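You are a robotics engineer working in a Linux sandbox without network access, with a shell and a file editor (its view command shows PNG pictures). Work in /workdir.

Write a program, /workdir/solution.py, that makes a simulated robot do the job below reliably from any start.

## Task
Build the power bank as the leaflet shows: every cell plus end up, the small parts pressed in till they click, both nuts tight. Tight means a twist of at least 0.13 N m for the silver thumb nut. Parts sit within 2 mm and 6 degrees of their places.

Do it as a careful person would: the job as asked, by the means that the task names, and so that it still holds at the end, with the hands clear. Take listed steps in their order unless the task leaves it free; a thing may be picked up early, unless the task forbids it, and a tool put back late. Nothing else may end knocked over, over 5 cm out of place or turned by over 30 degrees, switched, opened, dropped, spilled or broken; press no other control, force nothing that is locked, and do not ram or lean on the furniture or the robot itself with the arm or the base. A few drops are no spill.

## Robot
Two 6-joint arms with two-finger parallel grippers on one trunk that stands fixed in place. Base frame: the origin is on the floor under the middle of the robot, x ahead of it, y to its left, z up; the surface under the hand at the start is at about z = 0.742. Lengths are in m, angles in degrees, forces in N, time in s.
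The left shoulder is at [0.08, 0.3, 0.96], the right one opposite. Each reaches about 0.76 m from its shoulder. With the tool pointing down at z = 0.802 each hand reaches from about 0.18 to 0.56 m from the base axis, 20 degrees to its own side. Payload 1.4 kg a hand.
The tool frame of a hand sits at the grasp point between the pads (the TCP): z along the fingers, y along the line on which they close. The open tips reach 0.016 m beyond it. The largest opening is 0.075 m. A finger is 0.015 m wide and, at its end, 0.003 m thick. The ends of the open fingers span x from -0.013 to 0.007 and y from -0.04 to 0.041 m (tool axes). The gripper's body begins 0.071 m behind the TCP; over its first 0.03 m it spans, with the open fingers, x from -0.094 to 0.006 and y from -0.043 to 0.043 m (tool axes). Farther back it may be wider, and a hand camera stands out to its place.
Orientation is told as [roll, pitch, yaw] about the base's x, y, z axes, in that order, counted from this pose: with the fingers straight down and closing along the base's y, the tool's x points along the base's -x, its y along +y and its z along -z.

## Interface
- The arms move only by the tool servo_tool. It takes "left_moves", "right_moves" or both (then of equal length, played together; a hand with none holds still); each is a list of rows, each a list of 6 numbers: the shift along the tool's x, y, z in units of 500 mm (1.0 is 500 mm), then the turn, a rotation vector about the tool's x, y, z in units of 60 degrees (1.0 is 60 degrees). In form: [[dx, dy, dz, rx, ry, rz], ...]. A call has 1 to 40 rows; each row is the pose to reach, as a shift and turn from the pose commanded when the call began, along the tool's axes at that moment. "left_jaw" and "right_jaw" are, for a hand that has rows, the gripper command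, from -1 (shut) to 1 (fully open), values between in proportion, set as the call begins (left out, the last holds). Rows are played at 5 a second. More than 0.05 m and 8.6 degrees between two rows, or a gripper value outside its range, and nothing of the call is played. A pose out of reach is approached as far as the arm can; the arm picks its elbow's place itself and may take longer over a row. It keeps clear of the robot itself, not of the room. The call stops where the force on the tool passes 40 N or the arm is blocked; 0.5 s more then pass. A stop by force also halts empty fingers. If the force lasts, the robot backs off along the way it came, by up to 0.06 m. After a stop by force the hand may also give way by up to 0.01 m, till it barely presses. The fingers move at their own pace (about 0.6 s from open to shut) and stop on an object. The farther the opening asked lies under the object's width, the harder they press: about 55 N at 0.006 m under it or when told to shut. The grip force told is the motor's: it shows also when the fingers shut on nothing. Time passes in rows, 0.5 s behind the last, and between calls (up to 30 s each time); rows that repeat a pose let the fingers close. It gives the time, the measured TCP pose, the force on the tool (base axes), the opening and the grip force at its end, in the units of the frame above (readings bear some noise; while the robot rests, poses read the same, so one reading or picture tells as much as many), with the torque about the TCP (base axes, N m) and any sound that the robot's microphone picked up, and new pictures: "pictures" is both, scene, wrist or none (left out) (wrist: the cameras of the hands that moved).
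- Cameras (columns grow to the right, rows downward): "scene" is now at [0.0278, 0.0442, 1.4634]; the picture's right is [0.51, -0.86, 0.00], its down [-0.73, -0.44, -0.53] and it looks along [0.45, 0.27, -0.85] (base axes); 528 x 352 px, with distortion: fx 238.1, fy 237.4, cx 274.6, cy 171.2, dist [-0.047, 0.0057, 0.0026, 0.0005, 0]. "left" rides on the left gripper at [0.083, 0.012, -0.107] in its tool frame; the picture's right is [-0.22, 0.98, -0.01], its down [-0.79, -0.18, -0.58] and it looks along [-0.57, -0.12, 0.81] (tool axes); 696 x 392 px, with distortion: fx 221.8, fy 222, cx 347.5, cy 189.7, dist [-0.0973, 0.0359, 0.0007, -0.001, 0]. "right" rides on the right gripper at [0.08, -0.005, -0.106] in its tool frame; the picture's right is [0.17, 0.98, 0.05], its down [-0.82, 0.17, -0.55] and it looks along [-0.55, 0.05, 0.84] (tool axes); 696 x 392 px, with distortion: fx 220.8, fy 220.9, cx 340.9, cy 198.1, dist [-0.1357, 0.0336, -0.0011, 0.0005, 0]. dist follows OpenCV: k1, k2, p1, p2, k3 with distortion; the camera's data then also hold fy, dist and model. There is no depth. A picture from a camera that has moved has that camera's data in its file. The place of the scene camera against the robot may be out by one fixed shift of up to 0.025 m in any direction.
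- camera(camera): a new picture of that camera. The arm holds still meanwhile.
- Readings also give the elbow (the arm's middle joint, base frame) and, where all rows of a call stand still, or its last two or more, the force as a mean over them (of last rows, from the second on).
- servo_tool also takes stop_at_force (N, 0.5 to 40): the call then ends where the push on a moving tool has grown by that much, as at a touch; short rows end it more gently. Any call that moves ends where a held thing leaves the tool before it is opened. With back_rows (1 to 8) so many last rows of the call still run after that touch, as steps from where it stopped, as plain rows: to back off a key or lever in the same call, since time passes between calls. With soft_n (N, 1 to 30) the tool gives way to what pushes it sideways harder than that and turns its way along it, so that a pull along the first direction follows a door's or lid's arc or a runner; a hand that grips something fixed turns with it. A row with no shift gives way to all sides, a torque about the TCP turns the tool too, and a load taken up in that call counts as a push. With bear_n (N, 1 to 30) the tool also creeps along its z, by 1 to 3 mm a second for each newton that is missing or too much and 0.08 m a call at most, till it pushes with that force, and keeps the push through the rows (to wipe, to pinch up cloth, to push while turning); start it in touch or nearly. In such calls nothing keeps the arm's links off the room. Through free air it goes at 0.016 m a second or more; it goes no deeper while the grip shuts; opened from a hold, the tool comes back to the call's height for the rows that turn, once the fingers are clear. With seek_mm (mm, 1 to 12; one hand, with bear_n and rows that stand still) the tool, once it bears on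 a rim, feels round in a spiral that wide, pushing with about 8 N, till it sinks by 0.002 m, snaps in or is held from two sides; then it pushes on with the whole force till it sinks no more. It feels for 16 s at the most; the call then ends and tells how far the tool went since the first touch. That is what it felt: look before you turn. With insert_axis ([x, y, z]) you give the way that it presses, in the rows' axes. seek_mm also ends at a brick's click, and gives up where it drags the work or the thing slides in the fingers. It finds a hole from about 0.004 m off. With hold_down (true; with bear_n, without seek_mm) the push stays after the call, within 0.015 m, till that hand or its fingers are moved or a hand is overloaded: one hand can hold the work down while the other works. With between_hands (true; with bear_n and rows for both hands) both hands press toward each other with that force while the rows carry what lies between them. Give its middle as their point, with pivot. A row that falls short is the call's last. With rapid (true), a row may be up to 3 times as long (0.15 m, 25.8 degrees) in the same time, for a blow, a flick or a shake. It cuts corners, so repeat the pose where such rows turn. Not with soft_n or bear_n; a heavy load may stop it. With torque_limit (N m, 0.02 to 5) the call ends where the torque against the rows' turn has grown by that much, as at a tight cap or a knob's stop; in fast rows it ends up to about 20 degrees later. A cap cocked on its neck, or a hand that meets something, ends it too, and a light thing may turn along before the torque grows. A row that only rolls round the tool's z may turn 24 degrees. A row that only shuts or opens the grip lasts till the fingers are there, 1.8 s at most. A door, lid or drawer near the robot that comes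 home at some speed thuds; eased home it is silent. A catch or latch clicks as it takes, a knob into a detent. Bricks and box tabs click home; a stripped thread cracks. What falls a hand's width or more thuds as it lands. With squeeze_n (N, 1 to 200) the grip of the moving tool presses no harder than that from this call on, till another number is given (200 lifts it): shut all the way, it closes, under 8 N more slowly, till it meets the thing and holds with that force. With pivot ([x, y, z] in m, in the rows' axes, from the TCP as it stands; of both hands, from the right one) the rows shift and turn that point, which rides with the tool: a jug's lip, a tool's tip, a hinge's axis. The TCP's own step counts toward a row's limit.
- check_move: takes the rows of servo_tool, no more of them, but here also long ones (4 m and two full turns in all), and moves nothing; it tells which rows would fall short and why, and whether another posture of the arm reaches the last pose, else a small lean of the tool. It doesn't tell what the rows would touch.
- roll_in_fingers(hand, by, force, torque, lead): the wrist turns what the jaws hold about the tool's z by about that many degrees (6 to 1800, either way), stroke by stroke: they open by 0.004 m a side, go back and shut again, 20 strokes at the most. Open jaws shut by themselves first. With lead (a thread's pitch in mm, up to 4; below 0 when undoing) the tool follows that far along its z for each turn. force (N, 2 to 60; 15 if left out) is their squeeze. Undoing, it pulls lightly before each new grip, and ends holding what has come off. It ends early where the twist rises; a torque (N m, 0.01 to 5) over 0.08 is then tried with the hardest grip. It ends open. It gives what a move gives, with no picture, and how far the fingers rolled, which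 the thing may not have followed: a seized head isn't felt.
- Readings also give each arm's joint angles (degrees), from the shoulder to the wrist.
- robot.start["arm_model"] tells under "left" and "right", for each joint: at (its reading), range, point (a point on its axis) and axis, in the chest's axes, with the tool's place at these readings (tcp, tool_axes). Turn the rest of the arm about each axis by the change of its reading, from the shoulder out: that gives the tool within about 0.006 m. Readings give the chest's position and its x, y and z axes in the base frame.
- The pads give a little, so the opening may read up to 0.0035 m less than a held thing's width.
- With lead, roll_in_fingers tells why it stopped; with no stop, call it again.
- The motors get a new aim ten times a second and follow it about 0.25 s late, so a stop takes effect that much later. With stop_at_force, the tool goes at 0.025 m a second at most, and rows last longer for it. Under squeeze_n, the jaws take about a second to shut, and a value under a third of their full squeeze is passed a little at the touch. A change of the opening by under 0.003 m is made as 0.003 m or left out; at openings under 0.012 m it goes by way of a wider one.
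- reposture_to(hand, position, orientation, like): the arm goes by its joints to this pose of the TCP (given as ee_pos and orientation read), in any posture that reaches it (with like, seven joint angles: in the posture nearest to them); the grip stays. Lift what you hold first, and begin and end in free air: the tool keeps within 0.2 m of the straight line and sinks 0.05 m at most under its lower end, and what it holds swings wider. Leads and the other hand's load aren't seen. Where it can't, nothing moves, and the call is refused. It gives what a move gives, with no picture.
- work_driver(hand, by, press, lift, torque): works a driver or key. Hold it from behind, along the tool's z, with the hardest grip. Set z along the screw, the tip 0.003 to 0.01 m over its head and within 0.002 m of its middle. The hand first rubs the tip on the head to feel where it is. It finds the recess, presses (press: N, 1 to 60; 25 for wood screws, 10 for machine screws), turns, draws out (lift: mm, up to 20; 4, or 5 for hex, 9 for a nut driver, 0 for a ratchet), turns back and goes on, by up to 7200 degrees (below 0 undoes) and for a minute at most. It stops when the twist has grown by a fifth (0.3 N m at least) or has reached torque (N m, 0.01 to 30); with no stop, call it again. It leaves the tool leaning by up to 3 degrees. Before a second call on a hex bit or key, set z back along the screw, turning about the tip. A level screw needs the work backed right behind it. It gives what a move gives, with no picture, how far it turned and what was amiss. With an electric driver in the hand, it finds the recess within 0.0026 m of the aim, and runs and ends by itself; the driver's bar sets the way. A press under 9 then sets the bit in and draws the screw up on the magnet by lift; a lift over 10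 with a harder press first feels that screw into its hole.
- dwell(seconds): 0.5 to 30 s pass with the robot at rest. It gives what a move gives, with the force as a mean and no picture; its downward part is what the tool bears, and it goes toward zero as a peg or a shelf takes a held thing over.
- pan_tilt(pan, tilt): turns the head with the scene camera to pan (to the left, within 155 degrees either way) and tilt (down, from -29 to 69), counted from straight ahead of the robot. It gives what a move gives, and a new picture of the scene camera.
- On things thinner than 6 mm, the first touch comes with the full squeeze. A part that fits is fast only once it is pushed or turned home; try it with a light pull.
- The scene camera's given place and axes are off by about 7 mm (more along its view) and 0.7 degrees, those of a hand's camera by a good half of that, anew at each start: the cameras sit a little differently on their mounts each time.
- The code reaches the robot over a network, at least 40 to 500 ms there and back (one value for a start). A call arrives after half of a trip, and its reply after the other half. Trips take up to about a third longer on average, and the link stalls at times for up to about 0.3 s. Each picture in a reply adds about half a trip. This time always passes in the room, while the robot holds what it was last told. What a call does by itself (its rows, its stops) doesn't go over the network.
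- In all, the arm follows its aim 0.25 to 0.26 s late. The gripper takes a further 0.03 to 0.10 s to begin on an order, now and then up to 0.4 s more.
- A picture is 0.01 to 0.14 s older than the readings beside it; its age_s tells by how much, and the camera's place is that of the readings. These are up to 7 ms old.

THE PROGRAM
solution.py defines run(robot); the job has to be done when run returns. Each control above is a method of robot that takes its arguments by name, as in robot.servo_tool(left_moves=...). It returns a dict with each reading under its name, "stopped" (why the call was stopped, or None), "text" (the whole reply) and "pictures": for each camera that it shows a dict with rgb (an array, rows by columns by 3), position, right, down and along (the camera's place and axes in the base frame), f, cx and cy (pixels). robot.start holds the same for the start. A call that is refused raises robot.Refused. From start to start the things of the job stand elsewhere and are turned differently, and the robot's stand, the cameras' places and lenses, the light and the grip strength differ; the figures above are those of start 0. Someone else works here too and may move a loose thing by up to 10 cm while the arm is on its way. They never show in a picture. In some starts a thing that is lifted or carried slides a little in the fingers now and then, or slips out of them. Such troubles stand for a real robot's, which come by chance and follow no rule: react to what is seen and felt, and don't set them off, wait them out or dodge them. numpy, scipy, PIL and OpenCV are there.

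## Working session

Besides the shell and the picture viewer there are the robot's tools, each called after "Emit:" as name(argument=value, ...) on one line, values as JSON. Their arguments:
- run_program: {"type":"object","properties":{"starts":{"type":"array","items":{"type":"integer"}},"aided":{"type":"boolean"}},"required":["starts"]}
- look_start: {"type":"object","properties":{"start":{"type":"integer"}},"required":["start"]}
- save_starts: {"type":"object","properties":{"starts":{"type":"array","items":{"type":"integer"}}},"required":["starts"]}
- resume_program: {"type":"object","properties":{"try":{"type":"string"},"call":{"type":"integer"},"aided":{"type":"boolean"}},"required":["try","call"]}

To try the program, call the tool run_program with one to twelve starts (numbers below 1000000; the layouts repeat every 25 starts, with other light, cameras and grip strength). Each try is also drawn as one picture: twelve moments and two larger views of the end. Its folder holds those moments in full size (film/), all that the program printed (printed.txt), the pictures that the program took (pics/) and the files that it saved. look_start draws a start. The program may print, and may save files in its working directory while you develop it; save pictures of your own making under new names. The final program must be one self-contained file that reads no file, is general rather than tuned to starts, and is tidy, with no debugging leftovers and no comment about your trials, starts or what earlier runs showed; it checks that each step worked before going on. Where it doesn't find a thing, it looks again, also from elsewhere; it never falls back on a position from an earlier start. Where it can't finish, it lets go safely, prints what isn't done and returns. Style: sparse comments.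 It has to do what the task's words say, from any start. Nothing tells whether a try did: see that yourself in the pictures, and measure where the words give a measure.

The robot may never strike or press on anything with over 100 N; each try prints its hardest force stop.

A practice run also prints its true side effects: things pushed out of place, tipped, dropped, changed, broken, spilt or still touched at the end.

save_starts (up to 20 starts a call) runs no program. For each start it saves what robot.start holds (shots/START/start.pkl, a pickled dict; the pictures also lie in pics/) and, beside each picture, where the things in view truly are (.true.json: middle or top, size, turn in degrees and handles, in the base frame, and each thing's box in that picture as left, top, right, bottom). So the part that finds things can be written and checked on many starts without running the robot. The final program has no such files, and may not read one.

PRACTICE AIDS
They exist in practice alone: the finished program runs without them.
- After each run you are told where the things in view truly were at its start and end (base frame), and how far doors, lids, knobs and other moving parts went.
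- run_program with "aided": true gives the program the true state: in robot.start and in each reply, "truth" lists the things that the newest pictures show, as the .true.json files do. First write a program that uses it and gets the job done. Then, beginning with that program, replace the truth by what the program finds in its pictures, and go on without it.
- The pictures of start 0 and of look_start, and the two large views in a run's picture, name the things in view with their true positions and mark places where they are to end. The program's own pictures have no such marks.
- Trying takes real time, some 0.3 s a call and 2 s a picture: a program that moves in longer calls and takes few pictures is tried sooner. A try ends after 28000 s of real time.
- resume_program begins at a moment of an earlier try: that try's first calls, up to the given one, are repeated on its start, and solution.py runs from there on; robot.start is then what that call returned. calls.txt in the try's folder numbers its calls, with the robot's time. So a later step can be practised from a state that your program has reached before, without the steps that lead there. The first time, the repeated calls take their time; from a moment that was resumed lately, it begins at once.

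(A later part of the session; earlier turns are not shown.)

```bash
cd /workdir && cat src/10_view.py src/20_map.py src/25_fit.py
```

```text
# ---------------------------------------------------------------- pictures

class Lens:
    def __init__(self, picture):
        self.f = np.array([picture["f"], picture.get("fy", picture["f"])])
        self.centre = np.array([picture["cx"], picture["cy"]])
        self.dist = [float(k) for k in picture.get("dist", np.zeros(5))]
        self.size = np.array(picture["rgb"].shape[1::-1])
        self.radii = np.linspace(1e-6, 4, 2000)
        self.bent = np.maximum.accumulate(self.radii * self.radial(self.radii ** 2))

    def limit(self):
        return min(self.radii[self.bent.argmax()], 3) ** 2

    def radial(self, rr):
        k1, k2, _, _, k3 = self.dist
        return 1 + rr * (k1 + rr * (k2 + rr * k3))

    def project(self, points):
        depth = np.maximum(points[..., 2], 1e-4)
        x, y = points[..., 0] / depth, points[..., 1] / depth
        rr = np.minimum(x * x + y * y, self.limit)
        gain, (p1, p2) = self.radial(rr), self.dist[2:4]
        gain = gain + np.clip(2 * (p1 * y + p2 * x), -0.1, 0.1)
        uv = np.stack([x * gain + p2 * rr, y * gain + p1 * rr], -1) * self.f + self.centre
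        return np.clip(uv, -9000, 9000)

    def rays(self, uv):
        aim = (uv - self.centre) / self.f
        for _ in range(4):
            r = norm(aim)[..., None] + 1e-9
            rays = np.concatenate([aim * np.interp(r, self.bent, self.radii) / r, np.ones_like(r)], -1)
            aim = aim + (uv - self.project(rays)) / self.f
        return rays


def camera_pose(picture):
    R = np.array([picture["right"], picture["down"], picture["along"]], float).T
    return pose(Rotation.from_matrix(R).as_matrix(), picture["position"])


def sample(image, uv, mode=cv2.INTER_LINEAR):
    flat = np.asarray(uv, np.float32).reshape(-1, 2)
    grid = np.zeros((len(flat) // 1024 + 1, 1024, 2), np.float32)
    grid.reshape(-1, 2)[:len(flat)] = flat
    values = cv2.remap(image, grid, None, mode, borderMode=cv2.BORDER_REPLICATE)
    return values.reshape((-1,) + image.shape[2:])[:len(flat)].reshape(uv.shape[:-1] + image.shape[2:])


# Ranges of hue, saturation and lightness, with the table as the measure of grey.
COLOURS = {"pink": (-25, 28, 0.22, 0.85, 0.3, 2), "green": (145, 197, 0.2, 0.8, 0.25, 2),
           "teal": (195, 235, 0.3, 2, 0.05, 0.7), "mat": (200, 250, 0.3, 2, 0.5, 2), "blue": (205, 265, 0.3, 2, 0.15, 1),
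           "yellow": (68, 100, 0.5, 4, 0.5, 3), "red": (10, 50, 0.62, 4, 0.25, 3), "wood": (40, 78, 0.25, 0.9, 0.35, 1.4),
           "black": (-90, 270, 0, 0.35, 0, 0.6), "dim": (-90, 270, 0, 0.35, 0, 1), "white": (-90, 270, 0, 0.25, 0.75, 9),
           "table": (-90, 270, 0, 0.18, 0.55, 1.6)}


class View:
    def __init__(self, picture, calibration=None, q=None, gap=0.0):
        self.rgb = np.ascontiguousarray(picture["rgb"], np.uint8)
        self.lens, self.calibration, self.q, self.gap = Lens(picture), calibration, q, gap
        self.T = calibration.camera(q)[0] if calibration else camera_pose(picture)
        self.hands = np.zeros((0, len(FACES), 4))
        self.mask_hand(9)

    @property
    def eye(self):
        return self.T[:3, 3]

    @property
    def tool(self):
        return self.T @ inv(self.calibration.mount)

    def mask_hand(self, margin=0):
        """Keeps for each pixel its distance from the own hand and from the picture's border."""
        free = np.zeros(self.rgb.shape[:2], np.uint8)
        free[1:-1, 1:-1] = 1
        for hull in hand_hulls(self.gap) if self.calibration else []:
            dense = (hull[:, None, None] + hull[:, None] + hull).reshape(-1, 3) / 3
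            outline = cv2.convexHull(self.project(apply(self.tool, dense)).round().astype(np.int32))
            cv2.fillConvexPoly(free, outline, 0)
            cv2.polylines(free, [outline], True, 0, 2 * margin + 1)
        self.free = np.minimum(cv2.distanceTransform(free, cv2.DIST_L2, 3), 255).astype(np.uint8)

    def project(self, points):
        return self.lens.project((points - self.eye) @ self.T[:3, :3])

    def rays(self, uv):
        return self.lens.rays(np.asarray(uv, float)) @ self.T[:3, :3].T

    def on_level(self, uv, z):
        rays = self.rays(uv)
        return self.eye + rays * ((z - self.eye[2]) / np.minimum(rays[..., 2], -1e-3))[..., None]

    def room(self, uv):
        return sample(self.free, uv, cv2.INTER_NEAREST)

    def grey(self, blur=0.6):
        return cv2.GaussianBlur(cv2.cvtColor(self.rgb, cv2.COLOR_RGB2GRAY).astype(np.float32), (0, 0), blur)

    def slopes(self, points, steps):
        """How far the pixels of the points move for each of the given small steps."""
        points = points[..., None, :]
        return self.project(points + steps / 2) - self.project(points - steps / 2)

    @property
    @functools.lru_cache(12)
    def tone(self):
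        return cv2.GaussianBlur(self.rgb / self.calibration.white.astype("f"), (0, 0), 0.5)

    def colours(self):
        red, green, blue = np.log(self.tone + 0.06).transpose(2, 0, 1)
        saturation, hue = cv2.cartToPolar(red - green, (red + green) / 2 - blue, angleInDegrees=True)
        values = np.dstack([(hue + 90) % 360 - 90, saturation, self.tone.max(2)])
        masks = {name: cv2.inRange(values, np.float32(span[::2]), np.float32(span[1::2])) > 0
                 for name, span in COLOURS.items()}
        masks["white"] &= cv2.morphologyEx(green, cv2.MORPH_TOPHAT, np.ones((45, 45))) > 0.12
        masks["dim"] &= cv2.morphologyEx(green, cv2.MORPH_BLACKHAT, np.ones((15, 15))) > 0.25
        return sum(mask.astype(np.uint16) << k for k, mask in enumerate(masks.values()))

    def shows(self, colour, uv):
        return sample(self.colours, uv, cv2.INTER_NEAREST) >> list(COLOURS).index(colour) & 1

    def edge_field(self, blur):
        """Nearness to edges, as vectors of twice their angle."""
        return self.blurred_edges(2 ** int(np.clip(np.round(np.log2(blur + 0.1)), 0, 3)))

    @functools.lru_cache(20)
    def blurred_edges(self, blur):
        if blur > 1:
            return cv2.GaussianBlur(self.blurred_edges(1), (0, 0), (blur ** 2 - 1) ** 0.5) * blur ** 0.85
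        dx, dy = (cv2.Scharr(self.tone, cv2.CV_32F, a, 1 - a, scale=1 / 32) for a in (1, 0))
        field = np.dstack([cv2.transform(a, np.ones((1, 3))) for a in (dx * dx - dy * dy, 2 * dx * dy)])
        power, angle = cv2.cartToPolar(field[..., 0], field[..., 1])
        contrast = np.sqrt(power) / (cv2.transform(self.tone, np.ones((1, 3)) / 3) + 0.25)
        ridge = cv2.Canny(*(a.astype(np.int16) for a in cv2.polarToCart(5000 * np.sqrt(power), angle / 2)), 1, 1, L2gradient=True)
        field *= ((ridge > 0) * (self.free > 1) * np.clip((contrast - 0.03) / 0.08, 0, 1) / (power + 1e-9))[..., None]
        return cv2.GaussianBlur(field, (0, 0), 1) * 2.5


def balance_white(views, level):
    grid = np.array(list(itertools.product(np.arange(0.3, 0.65, 0.01), np.arange(-0.4, 0.55, 0.01), [level])))
    for calibration in {view.calibration for view in views}:
        pixels = [(view, view.project(grid)) for view in views if view.calibration is calibration]
        colours = np.concatenate([sample(view.rgb, uv[view.room(uv) > 0]) for view, uv in pixels]) + 1.0
        grey = norm(unit(colours) - np.median(unit(colours), axis=0)) < 0.04
        calibration.white = np.median(colours[grey], axis=0)


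# ---------------------------------------------------------------- landmarks

PATCH = np.array([(u, v) for v in range(-5, 6) for u in range(-5, 6) if u * u + v * v <= 29], np.float32)


def standardise(values):
    values = values - values.mean(-1, keepdims=True)
    return values / (np.sqrt(np.einsum("...k,...k", values, values))[..., None] + 1e-3)


def reprojection(T, points, rays):
    """Angular errors of sightings, and their derivatives by the camera's twist."""
    local = ((points - T[..., :3, 3])[:, None] @ T[..., :3, :3])[:, 0]
    local[:, 2] = np.maximum(local[:, 2], 0.02)
    flat = local[:, :2] / local[:, 2:]
    J = np.concatenate([np.tile(np.eye(2), (len(flat), 1, 1)), -flat[..., None]], 2) / local[:, 2:, None]
    return flat - rays[:, :2], np.concatenate([-J, J @ skew(local)], 2)


def block_rows(blocks, columns, count):
    return sparse.bsr_matrix((blocks, columns, np.arange(len(blocks) + 1)),
                             shape=(len(blocks) * blocks.shape[1], count * blocks.shape[2]))


def adjust(views, points, sightings, tolerances):
    """Bundle adjustment of the views, the points and the calibration of both arms."""
    seen_in, seen, rays = sightings
    calibrations = list(dict.fromkeys(view.calibration for view in views))
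    count, f = 6 * len(views), np.array([view.lens.f[0] for view in views])[seen_in]
    slots = {c: count + 24 * k + np.arange(24) for k, c in enumerate(calibrations)}
    for tolerance in tolerances:
        T = np.array([view.T for view in views])[seen_in]
        error, J = reprojection(T, points[seen], rays)
        pixels = norm(error) * f
        weight = (f / max(0.4, tolerance) / np.hypot(1, pixels / tolerance))[:, None]
        by_point = -J[..., :3] @ np.swapaxes(T[:, :3, :3], 1, 2) * weight[..., None]
        A, B = block_rows(J * weight[..., None], seen_in, len(views)), block_rows(by_point, seen, len(points))
        firmness = np.tile(1e3 * np.eye(3), (len(points), 1, 1))
        np.add.at(firmness, seen, np.swapaxes(by_point, 1, 2) @ by_point)
        scatter = np.linalg.inv(firmness)
        V, W, r = block_rows(scatter, np.arange(len(points)), len(points)), A.T @ B, (error * weight).ravel()
        H = np.pad((A.T @ A - W @ V @ W.T).toarray(), (0, 24 * len(slots)))
        g = np.pad(A.T @ r - W @ (V @ (B.T @ r)), (0, 24 * len(slots)))
        for k, view in enumerate(views):
            expected, G, cov = view.calibration.camera(view.q)
            at, D = np.r_[6 * k + np.arange(6), slots[view.calibration]], np.c_[np.eye(6), -G]
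            H[np.ix_(at, at)] += D.T @ np.linalg.solve(cov, D)
            g[at] += D.T @ np.linalg.solve(cov, offset(expected, view.T))
        for c, at in slots.items():
            H[at, at] += c.spread ** -2
            g[at] += (c.values - c.prior) / c.spread ** 2
        cov = np.linalg.inv(H)
        step = -cov @ g
        points = points - (V @ (B.T @ r + W.T @ step[:count])).reshape(-1, 3)
        for view, twist in zip(views, step[:count].reshape(-1, 6)):
            view.T = view.T @ nudge(twist)
        for c, at in slots.items():
            c.values, c.cov = c.values + step[at], cov[np.ix_(at, at)]
    return points, scatter, pixels


def table_features(view, level):
    """SIFT features of the view as it would look from straight above."""
    height, pitch = view.eye[2] - level, 1.4 * MM
    span = np.arange(-1.9 * height, 1.9 * height, pitch)
    grid = np.stack(np.broadcast_arrays(span, span[:, None], -height), -1) + view.eye
    uv = view.project(grid)
    usable = ((view.room(uv) > 4) & (norm(grid - view.eye) < 2.15 * height)).astype(np.uint8)
    x, y, w, h = cv2.boundingRect(usable)
    crop = np.s_[y:y + h, x:x + w]
    flat = sample(cv2.cvtColor(view.rgb, cv2.COLOR_RGB2GRAY), uv[crop], cv2.INTER_CUBIC)
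    flat = cv2.convertScaleAbs(flat, alpha=140 / max(np.median(flat[usable[crop] > 0]), 20))
    finder = cv2.SIFT_create(600, contrastThreshold=0.02, enable_precise_upscale=True)
    keys, codes = finder.detectAndCompute(flat, usable[crop])
    if len(keys) < 10:
        return None
    points = grid[y, x] + pitch * np.array([(*key.pt, 0) for key in keys])
    return points, unit(codes), np.array([key.angle for key in keys]) * DEG, view.lens.rays(view.project(points))


def rough_alignment(views):
    """Calibrates the arms from features on the table, and returns the table's height."""
    features = [table_features(view, TABLE_GUESS) for view in views]
    seen_in, rays, points = [], [], []
    for (i, a), (j, b) in itertools.combinations([item for item in enumerate(features) if item[1]], 2):
        cost = 2 - 2 * a[1] @ b[1].T
        cost[(norm(a[0][:, None] - b[0]) > 0.14) | (abs(wrap(a[2][:, None] - b[2])) > 30 * DEG)] = 2
        best, ranked = cost.argmin(1), np.partition(cost, 1, axis=1)
        mine = np.flatnonzero((cost.argmin(0)[best] == np.arange(len(best)))
                              & (ranked[:, 0] < np.minimum(0.55 * ranked[:, 1], 0.15)))
        if len(mine) < 8:
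            continue
        agree = cv2.estimateAffine2D(a[0][mine, :2] / MM, b[0][best[mine], :2] / MM, ransacReprojThreshold=8)[1]
        for k in mine[agree.ravel() > 0] if agree.sum() >= 8 else []:
            seen_in += [i, j]
            rays += [a[3][k], b[3][best[k]]]
            points.append((a[0][k] + b[0][best[k]]) / 2)
    if len(points) < 100:
        raise Trouble("the hand cameras see too little of the table")
    sightings = np.array(seen_in), np.arange(len(rays)) // 2, np.array(rays)
    points, _, pixels = adjust(views, np.array(points), sightings, (30, 15, 8, 4, 2, 1, 1, 0.5, 0.5, 0.5))
    heights = points[pixels[::2] < 0.7, 2]
    return np.percentile(heights[abs(heights - TABLE_GUESS) < 0.035], 25)


class Landmarks:
    """Small flat patches of the room, by which each new picture is placed."""

    FIELDS = "points", "axes", "patches", "origins", "scatter"

    def __init__(self):
        self.points, self.axes, self.patches = np.zeros((0, 3)), np.zeros((0, 2, 3)), np.zeros((0, 3, len(PATCH)), "f")
        self.origins, self.scatter = np.zeros((0, 3)), np.zeros((0, 3, 3))

    def keep(self, chosen):
        for name in self.FIELDS:
            setattr(self, name, getattr(self, name)[chosen])

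    def extend(self, view, others, normal, depths):
        """Adds the corners of the view that other views show on one of the planes normal . x = depth."""
        grey, free = view.grey(), (view.free > 7).astype(np.uint8)
        for u, v in view.project(self.points[self.comparable(view, 1.5, 35 * DEG)[0]]).astype(int):
            cv2.circle(free, (int(u), int(v)), 6, 0, -1)
        strength = cv2.cornerMinEigenVal(grey / np.median(grey), 5) * free
        v, u = np.nonzero((strength == cv2.dilate(strength, np.ones((7, 7)))) & (strength > 3e-4))
        uv = np.c_[u, v][np.argsort(-strength[v, u])[:250]].astype(np.float32)
        rays = view.rays(uv[:, None] + [[0, 0], [1, 0], [0, 1]])
        steep = unit(rays[:, 0]) @ normal < -0.3
        uv, rays = uv[steep], rays[steep]
        spots = view.eye + (rays / (rays @ normal)[..., None])[:, None] * (depths - view.eye @ normal)[:, None, None]
        points, axes = spots[:, :, 0], spots[:, :, 1:] - spots[:, :, :1]
        around = uv[:, None] + PATCH
        patch, votes = standardise(sample(grey, around)), np.zeros(points.shape[:2])
        for other in others:
            at = other.project(points)
            k = (other.room(at) > 6) & (norm(unit(points - view.eye) - unit(points - other.eye)) > 0.08)
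            grid = at[k][:, None].astype("f") + PATCH @ other.slopes(points[k], axes[k]).astype("f")
            likeness = np.einsum("nk,nk->n", standardise(sample(other.grey(), grid)), patch[np.nonzero(k)[0]])
            votes[k] += np.maximum(likeness - 0.75, 0)
        best = np.arange(len(uv)), votes.argmax(1)
        points, axes = points[best], axes[best]
        good = (votes[best] > 0.33) & (norm(points - view.eye) < 0.65)
        gradients = [standardise(sample(grey, around + d)) - standardise(sample(grey, around - d)) for d in np.eye(2) / 2]
        new = (points, axes, np.stack([patch] + gradients, 1), np.tile(view.eye, (len(uv), 1)),
               np.tile(np.eye(3) * MM ** 2, (len(uv), 1, 1)))
        for name, values in zip(self.FIELDS, new):
            setattr(self, name, np.concatenate([getattr(self, name), values[good]]))

    def comparable(self, view, zoom, angle):
        uv, warp = view.project(self.points), view.slopes(self.points, self.axes)
        stretch = np.linalg.svd(warp, compute_uv=False)
        turn = norm(unit(self.origins - self.points) - unit(view.eye - self.points))
        k = np.flatnonzero((view.room(uv) > 2 + 5 * stretch[:, 0]) & (stretch[:, 0] < zoom) & (stretch[:, 1] > 0.5)
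                           & (turn < angle))
        return k, uv[k], warp[k], stretch[k].mean(1)

    def match(self, view, reach=0):
        """The landmarks that the view shows, with their pixels and the uncertainty of these."""
        k, start, warp, zoom = self.comparable(view, 3.5, 65 * DEG)
        blurs = view.grey(), view.grey(1.3), view.grey(2.2)
        stack, level = np.concatenate(blurs), np.digitize(zoom, (1.4, 2.2))[:, None] * [0, len(view.rgb)]
        grid, (patch, gradients) = PATCH @ warp.astype("f"), np.split(self.patches[k], [1], axis=1)

        def seen(at):
            return standardise(sample(stack, (at + level).astype("f")[:, None] + grid))

        shifts = 2.0 * np.array(list(itertools.product(range(-reach, reach + 1), repeat=2)))
        uv = start + shifts[np.argmax([(seen(start + d) * patch[:, 0]).sum(1) for d in shifts], axis=0)]
        softness = np.linalg.inv(gradients @ np.swapaxes(gradients, 1, 2) + 1e-4 * np.eye(2))
        for _ in range(7):
            step = (patch - seen(uv)[:, None]) @ np.swapaxes(gradients, 1, 2) @ softness
            uv = uv + (np.clip(step, -1, 1) @ warp)[:, 0]
        likeness = (seen(uv) * patch[:, 0]).sum(1)
        good = (likeness > 0.92) & (norm(uv - start) < 3 + 2 * reach)
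        cov = np.swapaxes(warp, 1, 2) @ softness @ warp * (0.1 * (1.01 - likeness))[:, None, None] + 0.02 * np.eye(2)
        return k[good], uv[good], cov[good]

    def refine(self, views):
        found = [self.match(view) for view in views]
        seen_in = np.concatenate([np.full(len(k), i) for i, (k, _, _) in enumerate(found)])
        seen = np.concatenate([k for k, _, _ in found])
        rays = np.concatenate([view.lens.rays(uv) for view, (_, uv, _) in zip(views, found)])
        self.points, self.scatter, pixels = adjust(views, self.points, (seen_in, seen, rays), (1, 0.5, 0.3, 0.3))
        close, total = (np.bincount(seen, w, len(self.points)) for w in (pixels < 0.5, None))
        self.keep((close >= 3) & (close >= 0.7 * total))
        trace("refine", len(self.points), len(seen), np.percentile(pixels, [50, 90]), np.bincount(seen_in).min())

    def place(self, view):
        """Sets the view's pose, and lets its arm's calibration learn from it."""
        c = view.calibration
        expected, G, play = c.camera(view.q)
        prior = np.linalg.inv(play + G @ c.cov @ G.T)
        view.T = expected
        for reach, tolerances in ((2, (12, 6, 3, 2)), (0, (2, 1.5, 1.5))):
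            k, uv, cov = self.match(view, reach)
            points = self.points[k]
            J = np.swapaxes(view.slopes(points, MM * view.T[:3, :3].T), 1, 2) / MM
            by_point = J @ view.T[:3, :3].T
            whiten = np.linalg.inv(np.linalg.cholesky(cov + by_point @ self.scatter[k] @ np.swapaxes(by_point, 1, 2)))
            J = whiten @ np.concatenate([-J, J @ skew(apply(inv(view.T), points))], 2)
            for tolerance in tolerances:
                error = (whiten @ (view.project(points) - uv)[..., None])[..., 0]
                weight = 1 / (1 + (norm(error) / tolerance) ** 2)
                A = (J * weight[:, None, None]).reshape(-1, 6)
                pull = A.T @ (error * weight[:, None]).ravel() + prior @ offset(expected, view.T)
                view.cov = np.linalg.inv(A.T @ A + prior)
                view.T = view.T @ nudge(-view.cov @ pull)
        view.support = weight.sum()
        if norm(view.q - c.last_lesson) > 8 * DEG:
            gain = c.cov @ G.T @ prior
            c.values = c.values + gain @ offset(expected, view.T)
            c.cov, c.last_lesson = c.cov - gain @ (G @ c.cov - view.cov @ gain.T), view.q


# ---------------------------------------------------------------- fitting shapes to pictures

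def nudges(twists):
    return pose(Rotation.from_rotvec(twists[:, 3:]).as_matrix(), twists[:, :3])


def blockers(view, thing, others):
    """The solids of all that may stand between the camera and the thing."""
    sight, planes = thing.middle - view.eye, [view.hands]
    for other in others:
        along = np.clip((other.middle - view.eye) @ sight / (sight @ sight), 0, 1)
        if other is not thing and norm(view.eye + along * sight - other.middle) < other.radius + along * thing.radius:
            planes.append(other.shape.planes(other.T) - [0, 0, 0, 0.3 * MM])
    return np.concatenate(planes)


def outline(view, thing, others):
    """The edge points that the view should show, in the thing's frame, with their directions and weights."""
    edges = thing.shape.edges[thing.shape.edges[:, 7] > 0]
    points, tangents = edges[:, :3] * thing.shape.scale, edges[:, 3:6]
    eye = apply(inv(thing.T), view.eye)
    points = points + edges[:, 6:7] * thing.shape.scale * unit(np.cross(tangents, eye - points))
    world = apply(thing.T, points)
    k = np.flatnonzero((view.room(view.project(world)) > 2) & (abs((unit(eye - points) * tangents).sum(1)) < 0.97))
    planes = np.r_[thing.shape.planes(thing.T) - [0, 0, 0, 0.3 * MM], blockers(view, thing, others)]
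    k = k[~hidden(view.eye, world[k], planes)]
    return points[k], tangents[k], edges[k, 7]


def across(view, T, points, tangents):
    uv = view.project(apply(T, points))
    along = unit(view.project(apply(T, points + 0.2 * MM * tangents)) - uv)
    return uv, along[..., ::-1] * [1, -1]


def edge_offsets(view, T, points, tangents, reach):
    """For each edge point: its pixel, the normal there, and how far along it the picture's edge lies."""
    uv, normals = across(view, T, points, tangents)
    along, steps = normals[:, ::-1] * [1, -1], np.arange(-reach - 1, reach + 1.1, 0.5)
    taps = uv[:, None, None] + steps[:, None, None] * normals[:, None, None] + [[-1], [0], [1]] * along[:, None, None]
    colours = sample(view.tone, taps, cv2.INTER_CUBIC)
    profile = colours.mean(2)
    slope = norm(profile[:, 2:] - profile[:, :-2])
    before, peak, after, steps = slope[:, :-2], slope[:, 1:-1], slope[:, 2:], steps[2:-2]
    contrast = peak / (profile[:, 2:-2].mean(2) + 0.25)
    valid = (peak > before) & (peak >= after) & (contrast > 0.03)
    valid &= peak > 0.7 * norm(colours[:, 2:-2, 2] - colours[:, 2:-2, 0])
    # A picture's edge belongs to the nearest of the shape's edges.
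    apart = points - points[:, None]
    lengthwise = (apart * tangents[:, None]).sum(-1)
    gaps = uv @ normals.T - (uv * normals).sum(1)
    beside = ((abs(uv @ along.T - (uv * along).sum(1)) < 2.5).T & (abs(normals @ normals.T) > 0.9)
              & (norm(apart) ** 2 - lengthwise ** 2 > (0.9 * MM) ** 2))
    left, right = (np.where(beside & (side * gaps.T > 0), side * gaps.T, 99).min(1, initial=99) for side in (-1, 1))
    merit = valid * contrast / (contrast + 0.1) * np.exp(-(steps / reach) ** 2)
    merit *= (steps > -left[:, None] / 2) & (steps < right[:, None] / 2)
    k = np.arange(len(uv)), merit.argmax(1)
    found = steps[k[1]] + 0.25 * (after[k] - before[k]) / np.maximum(2 * peak[k] - after[k] - before[k], 1e-6)
    sureness = (merit[k] > 0) * contrast[k] / (contrast[k] + 0.06)
    return uv, normals, np.where(merit[k] > 0, found, 0), sureness, np.clip(np.minimum(left, right) / 2 - 0.8, 0.05, 1)


def fit(things, views, others=(), reaches=(3, 2, 1.5), loose_views=False, rescale=False):
    """Moves the things, and the views if they are loose, within their doubt till the edges agree."""
    bodies = list(things) + (list(views) if loose_views else [])
    starts, size = [body.T for body in bodies], 6 * len(bodies)
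    prior = linalg.block_diag(*[np.linalg.inv(body.cov) for body in bodies], 1e3 if rescale else 1e14)
    for reach in reaches:
        groups = []
        for thing, view in itertools.product(things, views):
            points, tangents, weights = outline(view, thing, {*others, *things})
            if len(points) > 3:
                uv, normals, found, sureness, plain = edge_offsets(view, thing.T, points, tangents, reach)
                groups.append((thing, view, points / thing.shape.scale, uv + normals * found[:, None], normals,
                               weights * plain, sureness))
        for _ in range(3):
            H = prior.copy()
            g = prior @ np.r_[np.concatenate([offset(start, body.T) for start, body in zip(starts, bodies)]), 0]
            tally = {thing: np.array([0, 1e-9]) for thing in things}
            for thing, view, points, goals, normals, weights, sureness in groups:
                world = apply(thing.T, points * thing.shape.scale)
                error = ((view.project(world) - goals) * normals).sum(1)
                pull = (view.slopes(world, MM * np.eye(3)) @ normals[..., None])[..., 0] / MM
                J = np.zeros((len(error), size + 1))
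                J[:, -1] = (pull * (world - thing.T[:3, 3])).sum(1)
                for body, sign in ((thing, 1), (view, -1))[:1 + loose_views]:
                    own, k = sign * pull @ body.T[:3, :3], 6 * bodies.index(body)
                    J[:, k:k + 6] = np.c_[own, np.cross(apply(inv(body.T), world), own)]
                w = weights * sureness / (1 + (3 * error / reach) ** 2)
                w /= 0.25 ** 2 * (1 + w.sum() / 40)
                H, g = H + (J.T * w) @ J, g + (J.T * w) @ error
                tally[thing] += (weights * (sureness > 0) * (abs(error) < 0.8)).sum(), weights.sum()
            step = -np.linalg.solve(H, g)
            for body, twist in zip(bodies, step[:size].reshape(-1, 6)):
                body.T = body.T @ nudge(twist)
            for shape in {thing.shape for thing in things} if rescale else ():
                shape.scale *= 1 + step[-1]
    for k, thing in enumerate(things):
        thing.agreement, thing.seen = tally[thing][0] / tally[thing][1], tally[thing][1]
        thing.scatter = np.sqrt(np.diag(np.linalg.inv(H))[6 * k:6 * k + 6])


def likeness(thing, views, others):
    """A function that rates poses near the thing's present one by edges and colours."""
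    sights = []
    for view in views:
        planes, spots = blockers(view, thing, others), {}
        for colour, points in thing.shape.spots_seen(thing.T, view.eye).items():
            world = apply(thing.T, points)
            shown = (view.room(view.project(world)) > 0) & ~hidden(view.eye, world, planes)
            if shown.any():
                spots[colour] = points[shown]
        points, tangents, weights = outline(view, thing, others)
        few = np.s_[::len(points) // 90 + 1]
        sights.append((view, points[few], tangents[few], weights[few], spots))

    def rate(poses, slack):
        edges, colours, counts = np.zeros(len(poses)), np.zeros(len(poses)), np.array([8.0, 1.0])
        for view, points, tangents, weights, spots in sights:
            uv, normals = across(view, poses, points, tangents)
            x, y = normals[..., 0], normals[..., 1]
            field = sample(view.edge_field(slack * view.lens.f[0] / norm(thing.middle - view.eye)), uv)
            edges += np.clip(field[..., 0] * (x * x - y * y) + field[..., 1] * 2 * x * y, 0, 1) @ weights
            counts[0] += weights.sum()
            for colour, points in spots.items():
                colours += view.shows(colour, view.project(apply(poses, points))).sum(1)
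                counts[1] += len(points)
        return edges / counts[0] * (0.25 + 0.75 * colours / counts[1])

    return rate


def search(thing, views, others=(), count=200):
    """Finds the best pose within the thing's doubt, from coarse to fine, and returns its rating."""
    rate, root = likeness(thing, views, others), np.linalg.cholesky(thing.cov)
    slack = max(norm(root[:3]).max(), 0.7 * thing.radius * norm(root[3:]).max())
    best, spread = np.zeros((1, 6)), 1.0
    while True:
        trials = np.r_[best, best[RANDOM.integers(len(best), size=count)] + spread * RANDOM.normal(size=(count, 6))]
        ratings = rate(thing.T @ nudges(trials @ root.T), 0.6 * slack * spread)
        best = trials[np.argsort(0.003 * norm(trials) ** 2 - ratings)[:count // 20]]
        spread *= 0.55
        if slack * spread < 0.3 * MM:
            break
    thing.T = thing.T @ nudge(root @ best[0])
    return rate(thing.T[None], 0)[0]


def best_views(views, thing, count):
    box = apply(thing.T, corners(*thing.shape.bounds()))
    worth = np.array([(view.room(view.project(box)) > 0).mean() ** 2 * view.lens.f[0] / norm(view.eye - thing.middle)
                      for view in views])
    ways, chosen = unit(np.array([view.eye for view in views]) - thing.middle), []
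    while len(chosen) < count and worth.max() > 0:
        chosen.append(views[worth.argmax()])
        worth = worth * np.minimum(norm(ways - ways[worth.argmax()]) / 0.6, 1) ** 0.3
    return chosen
```

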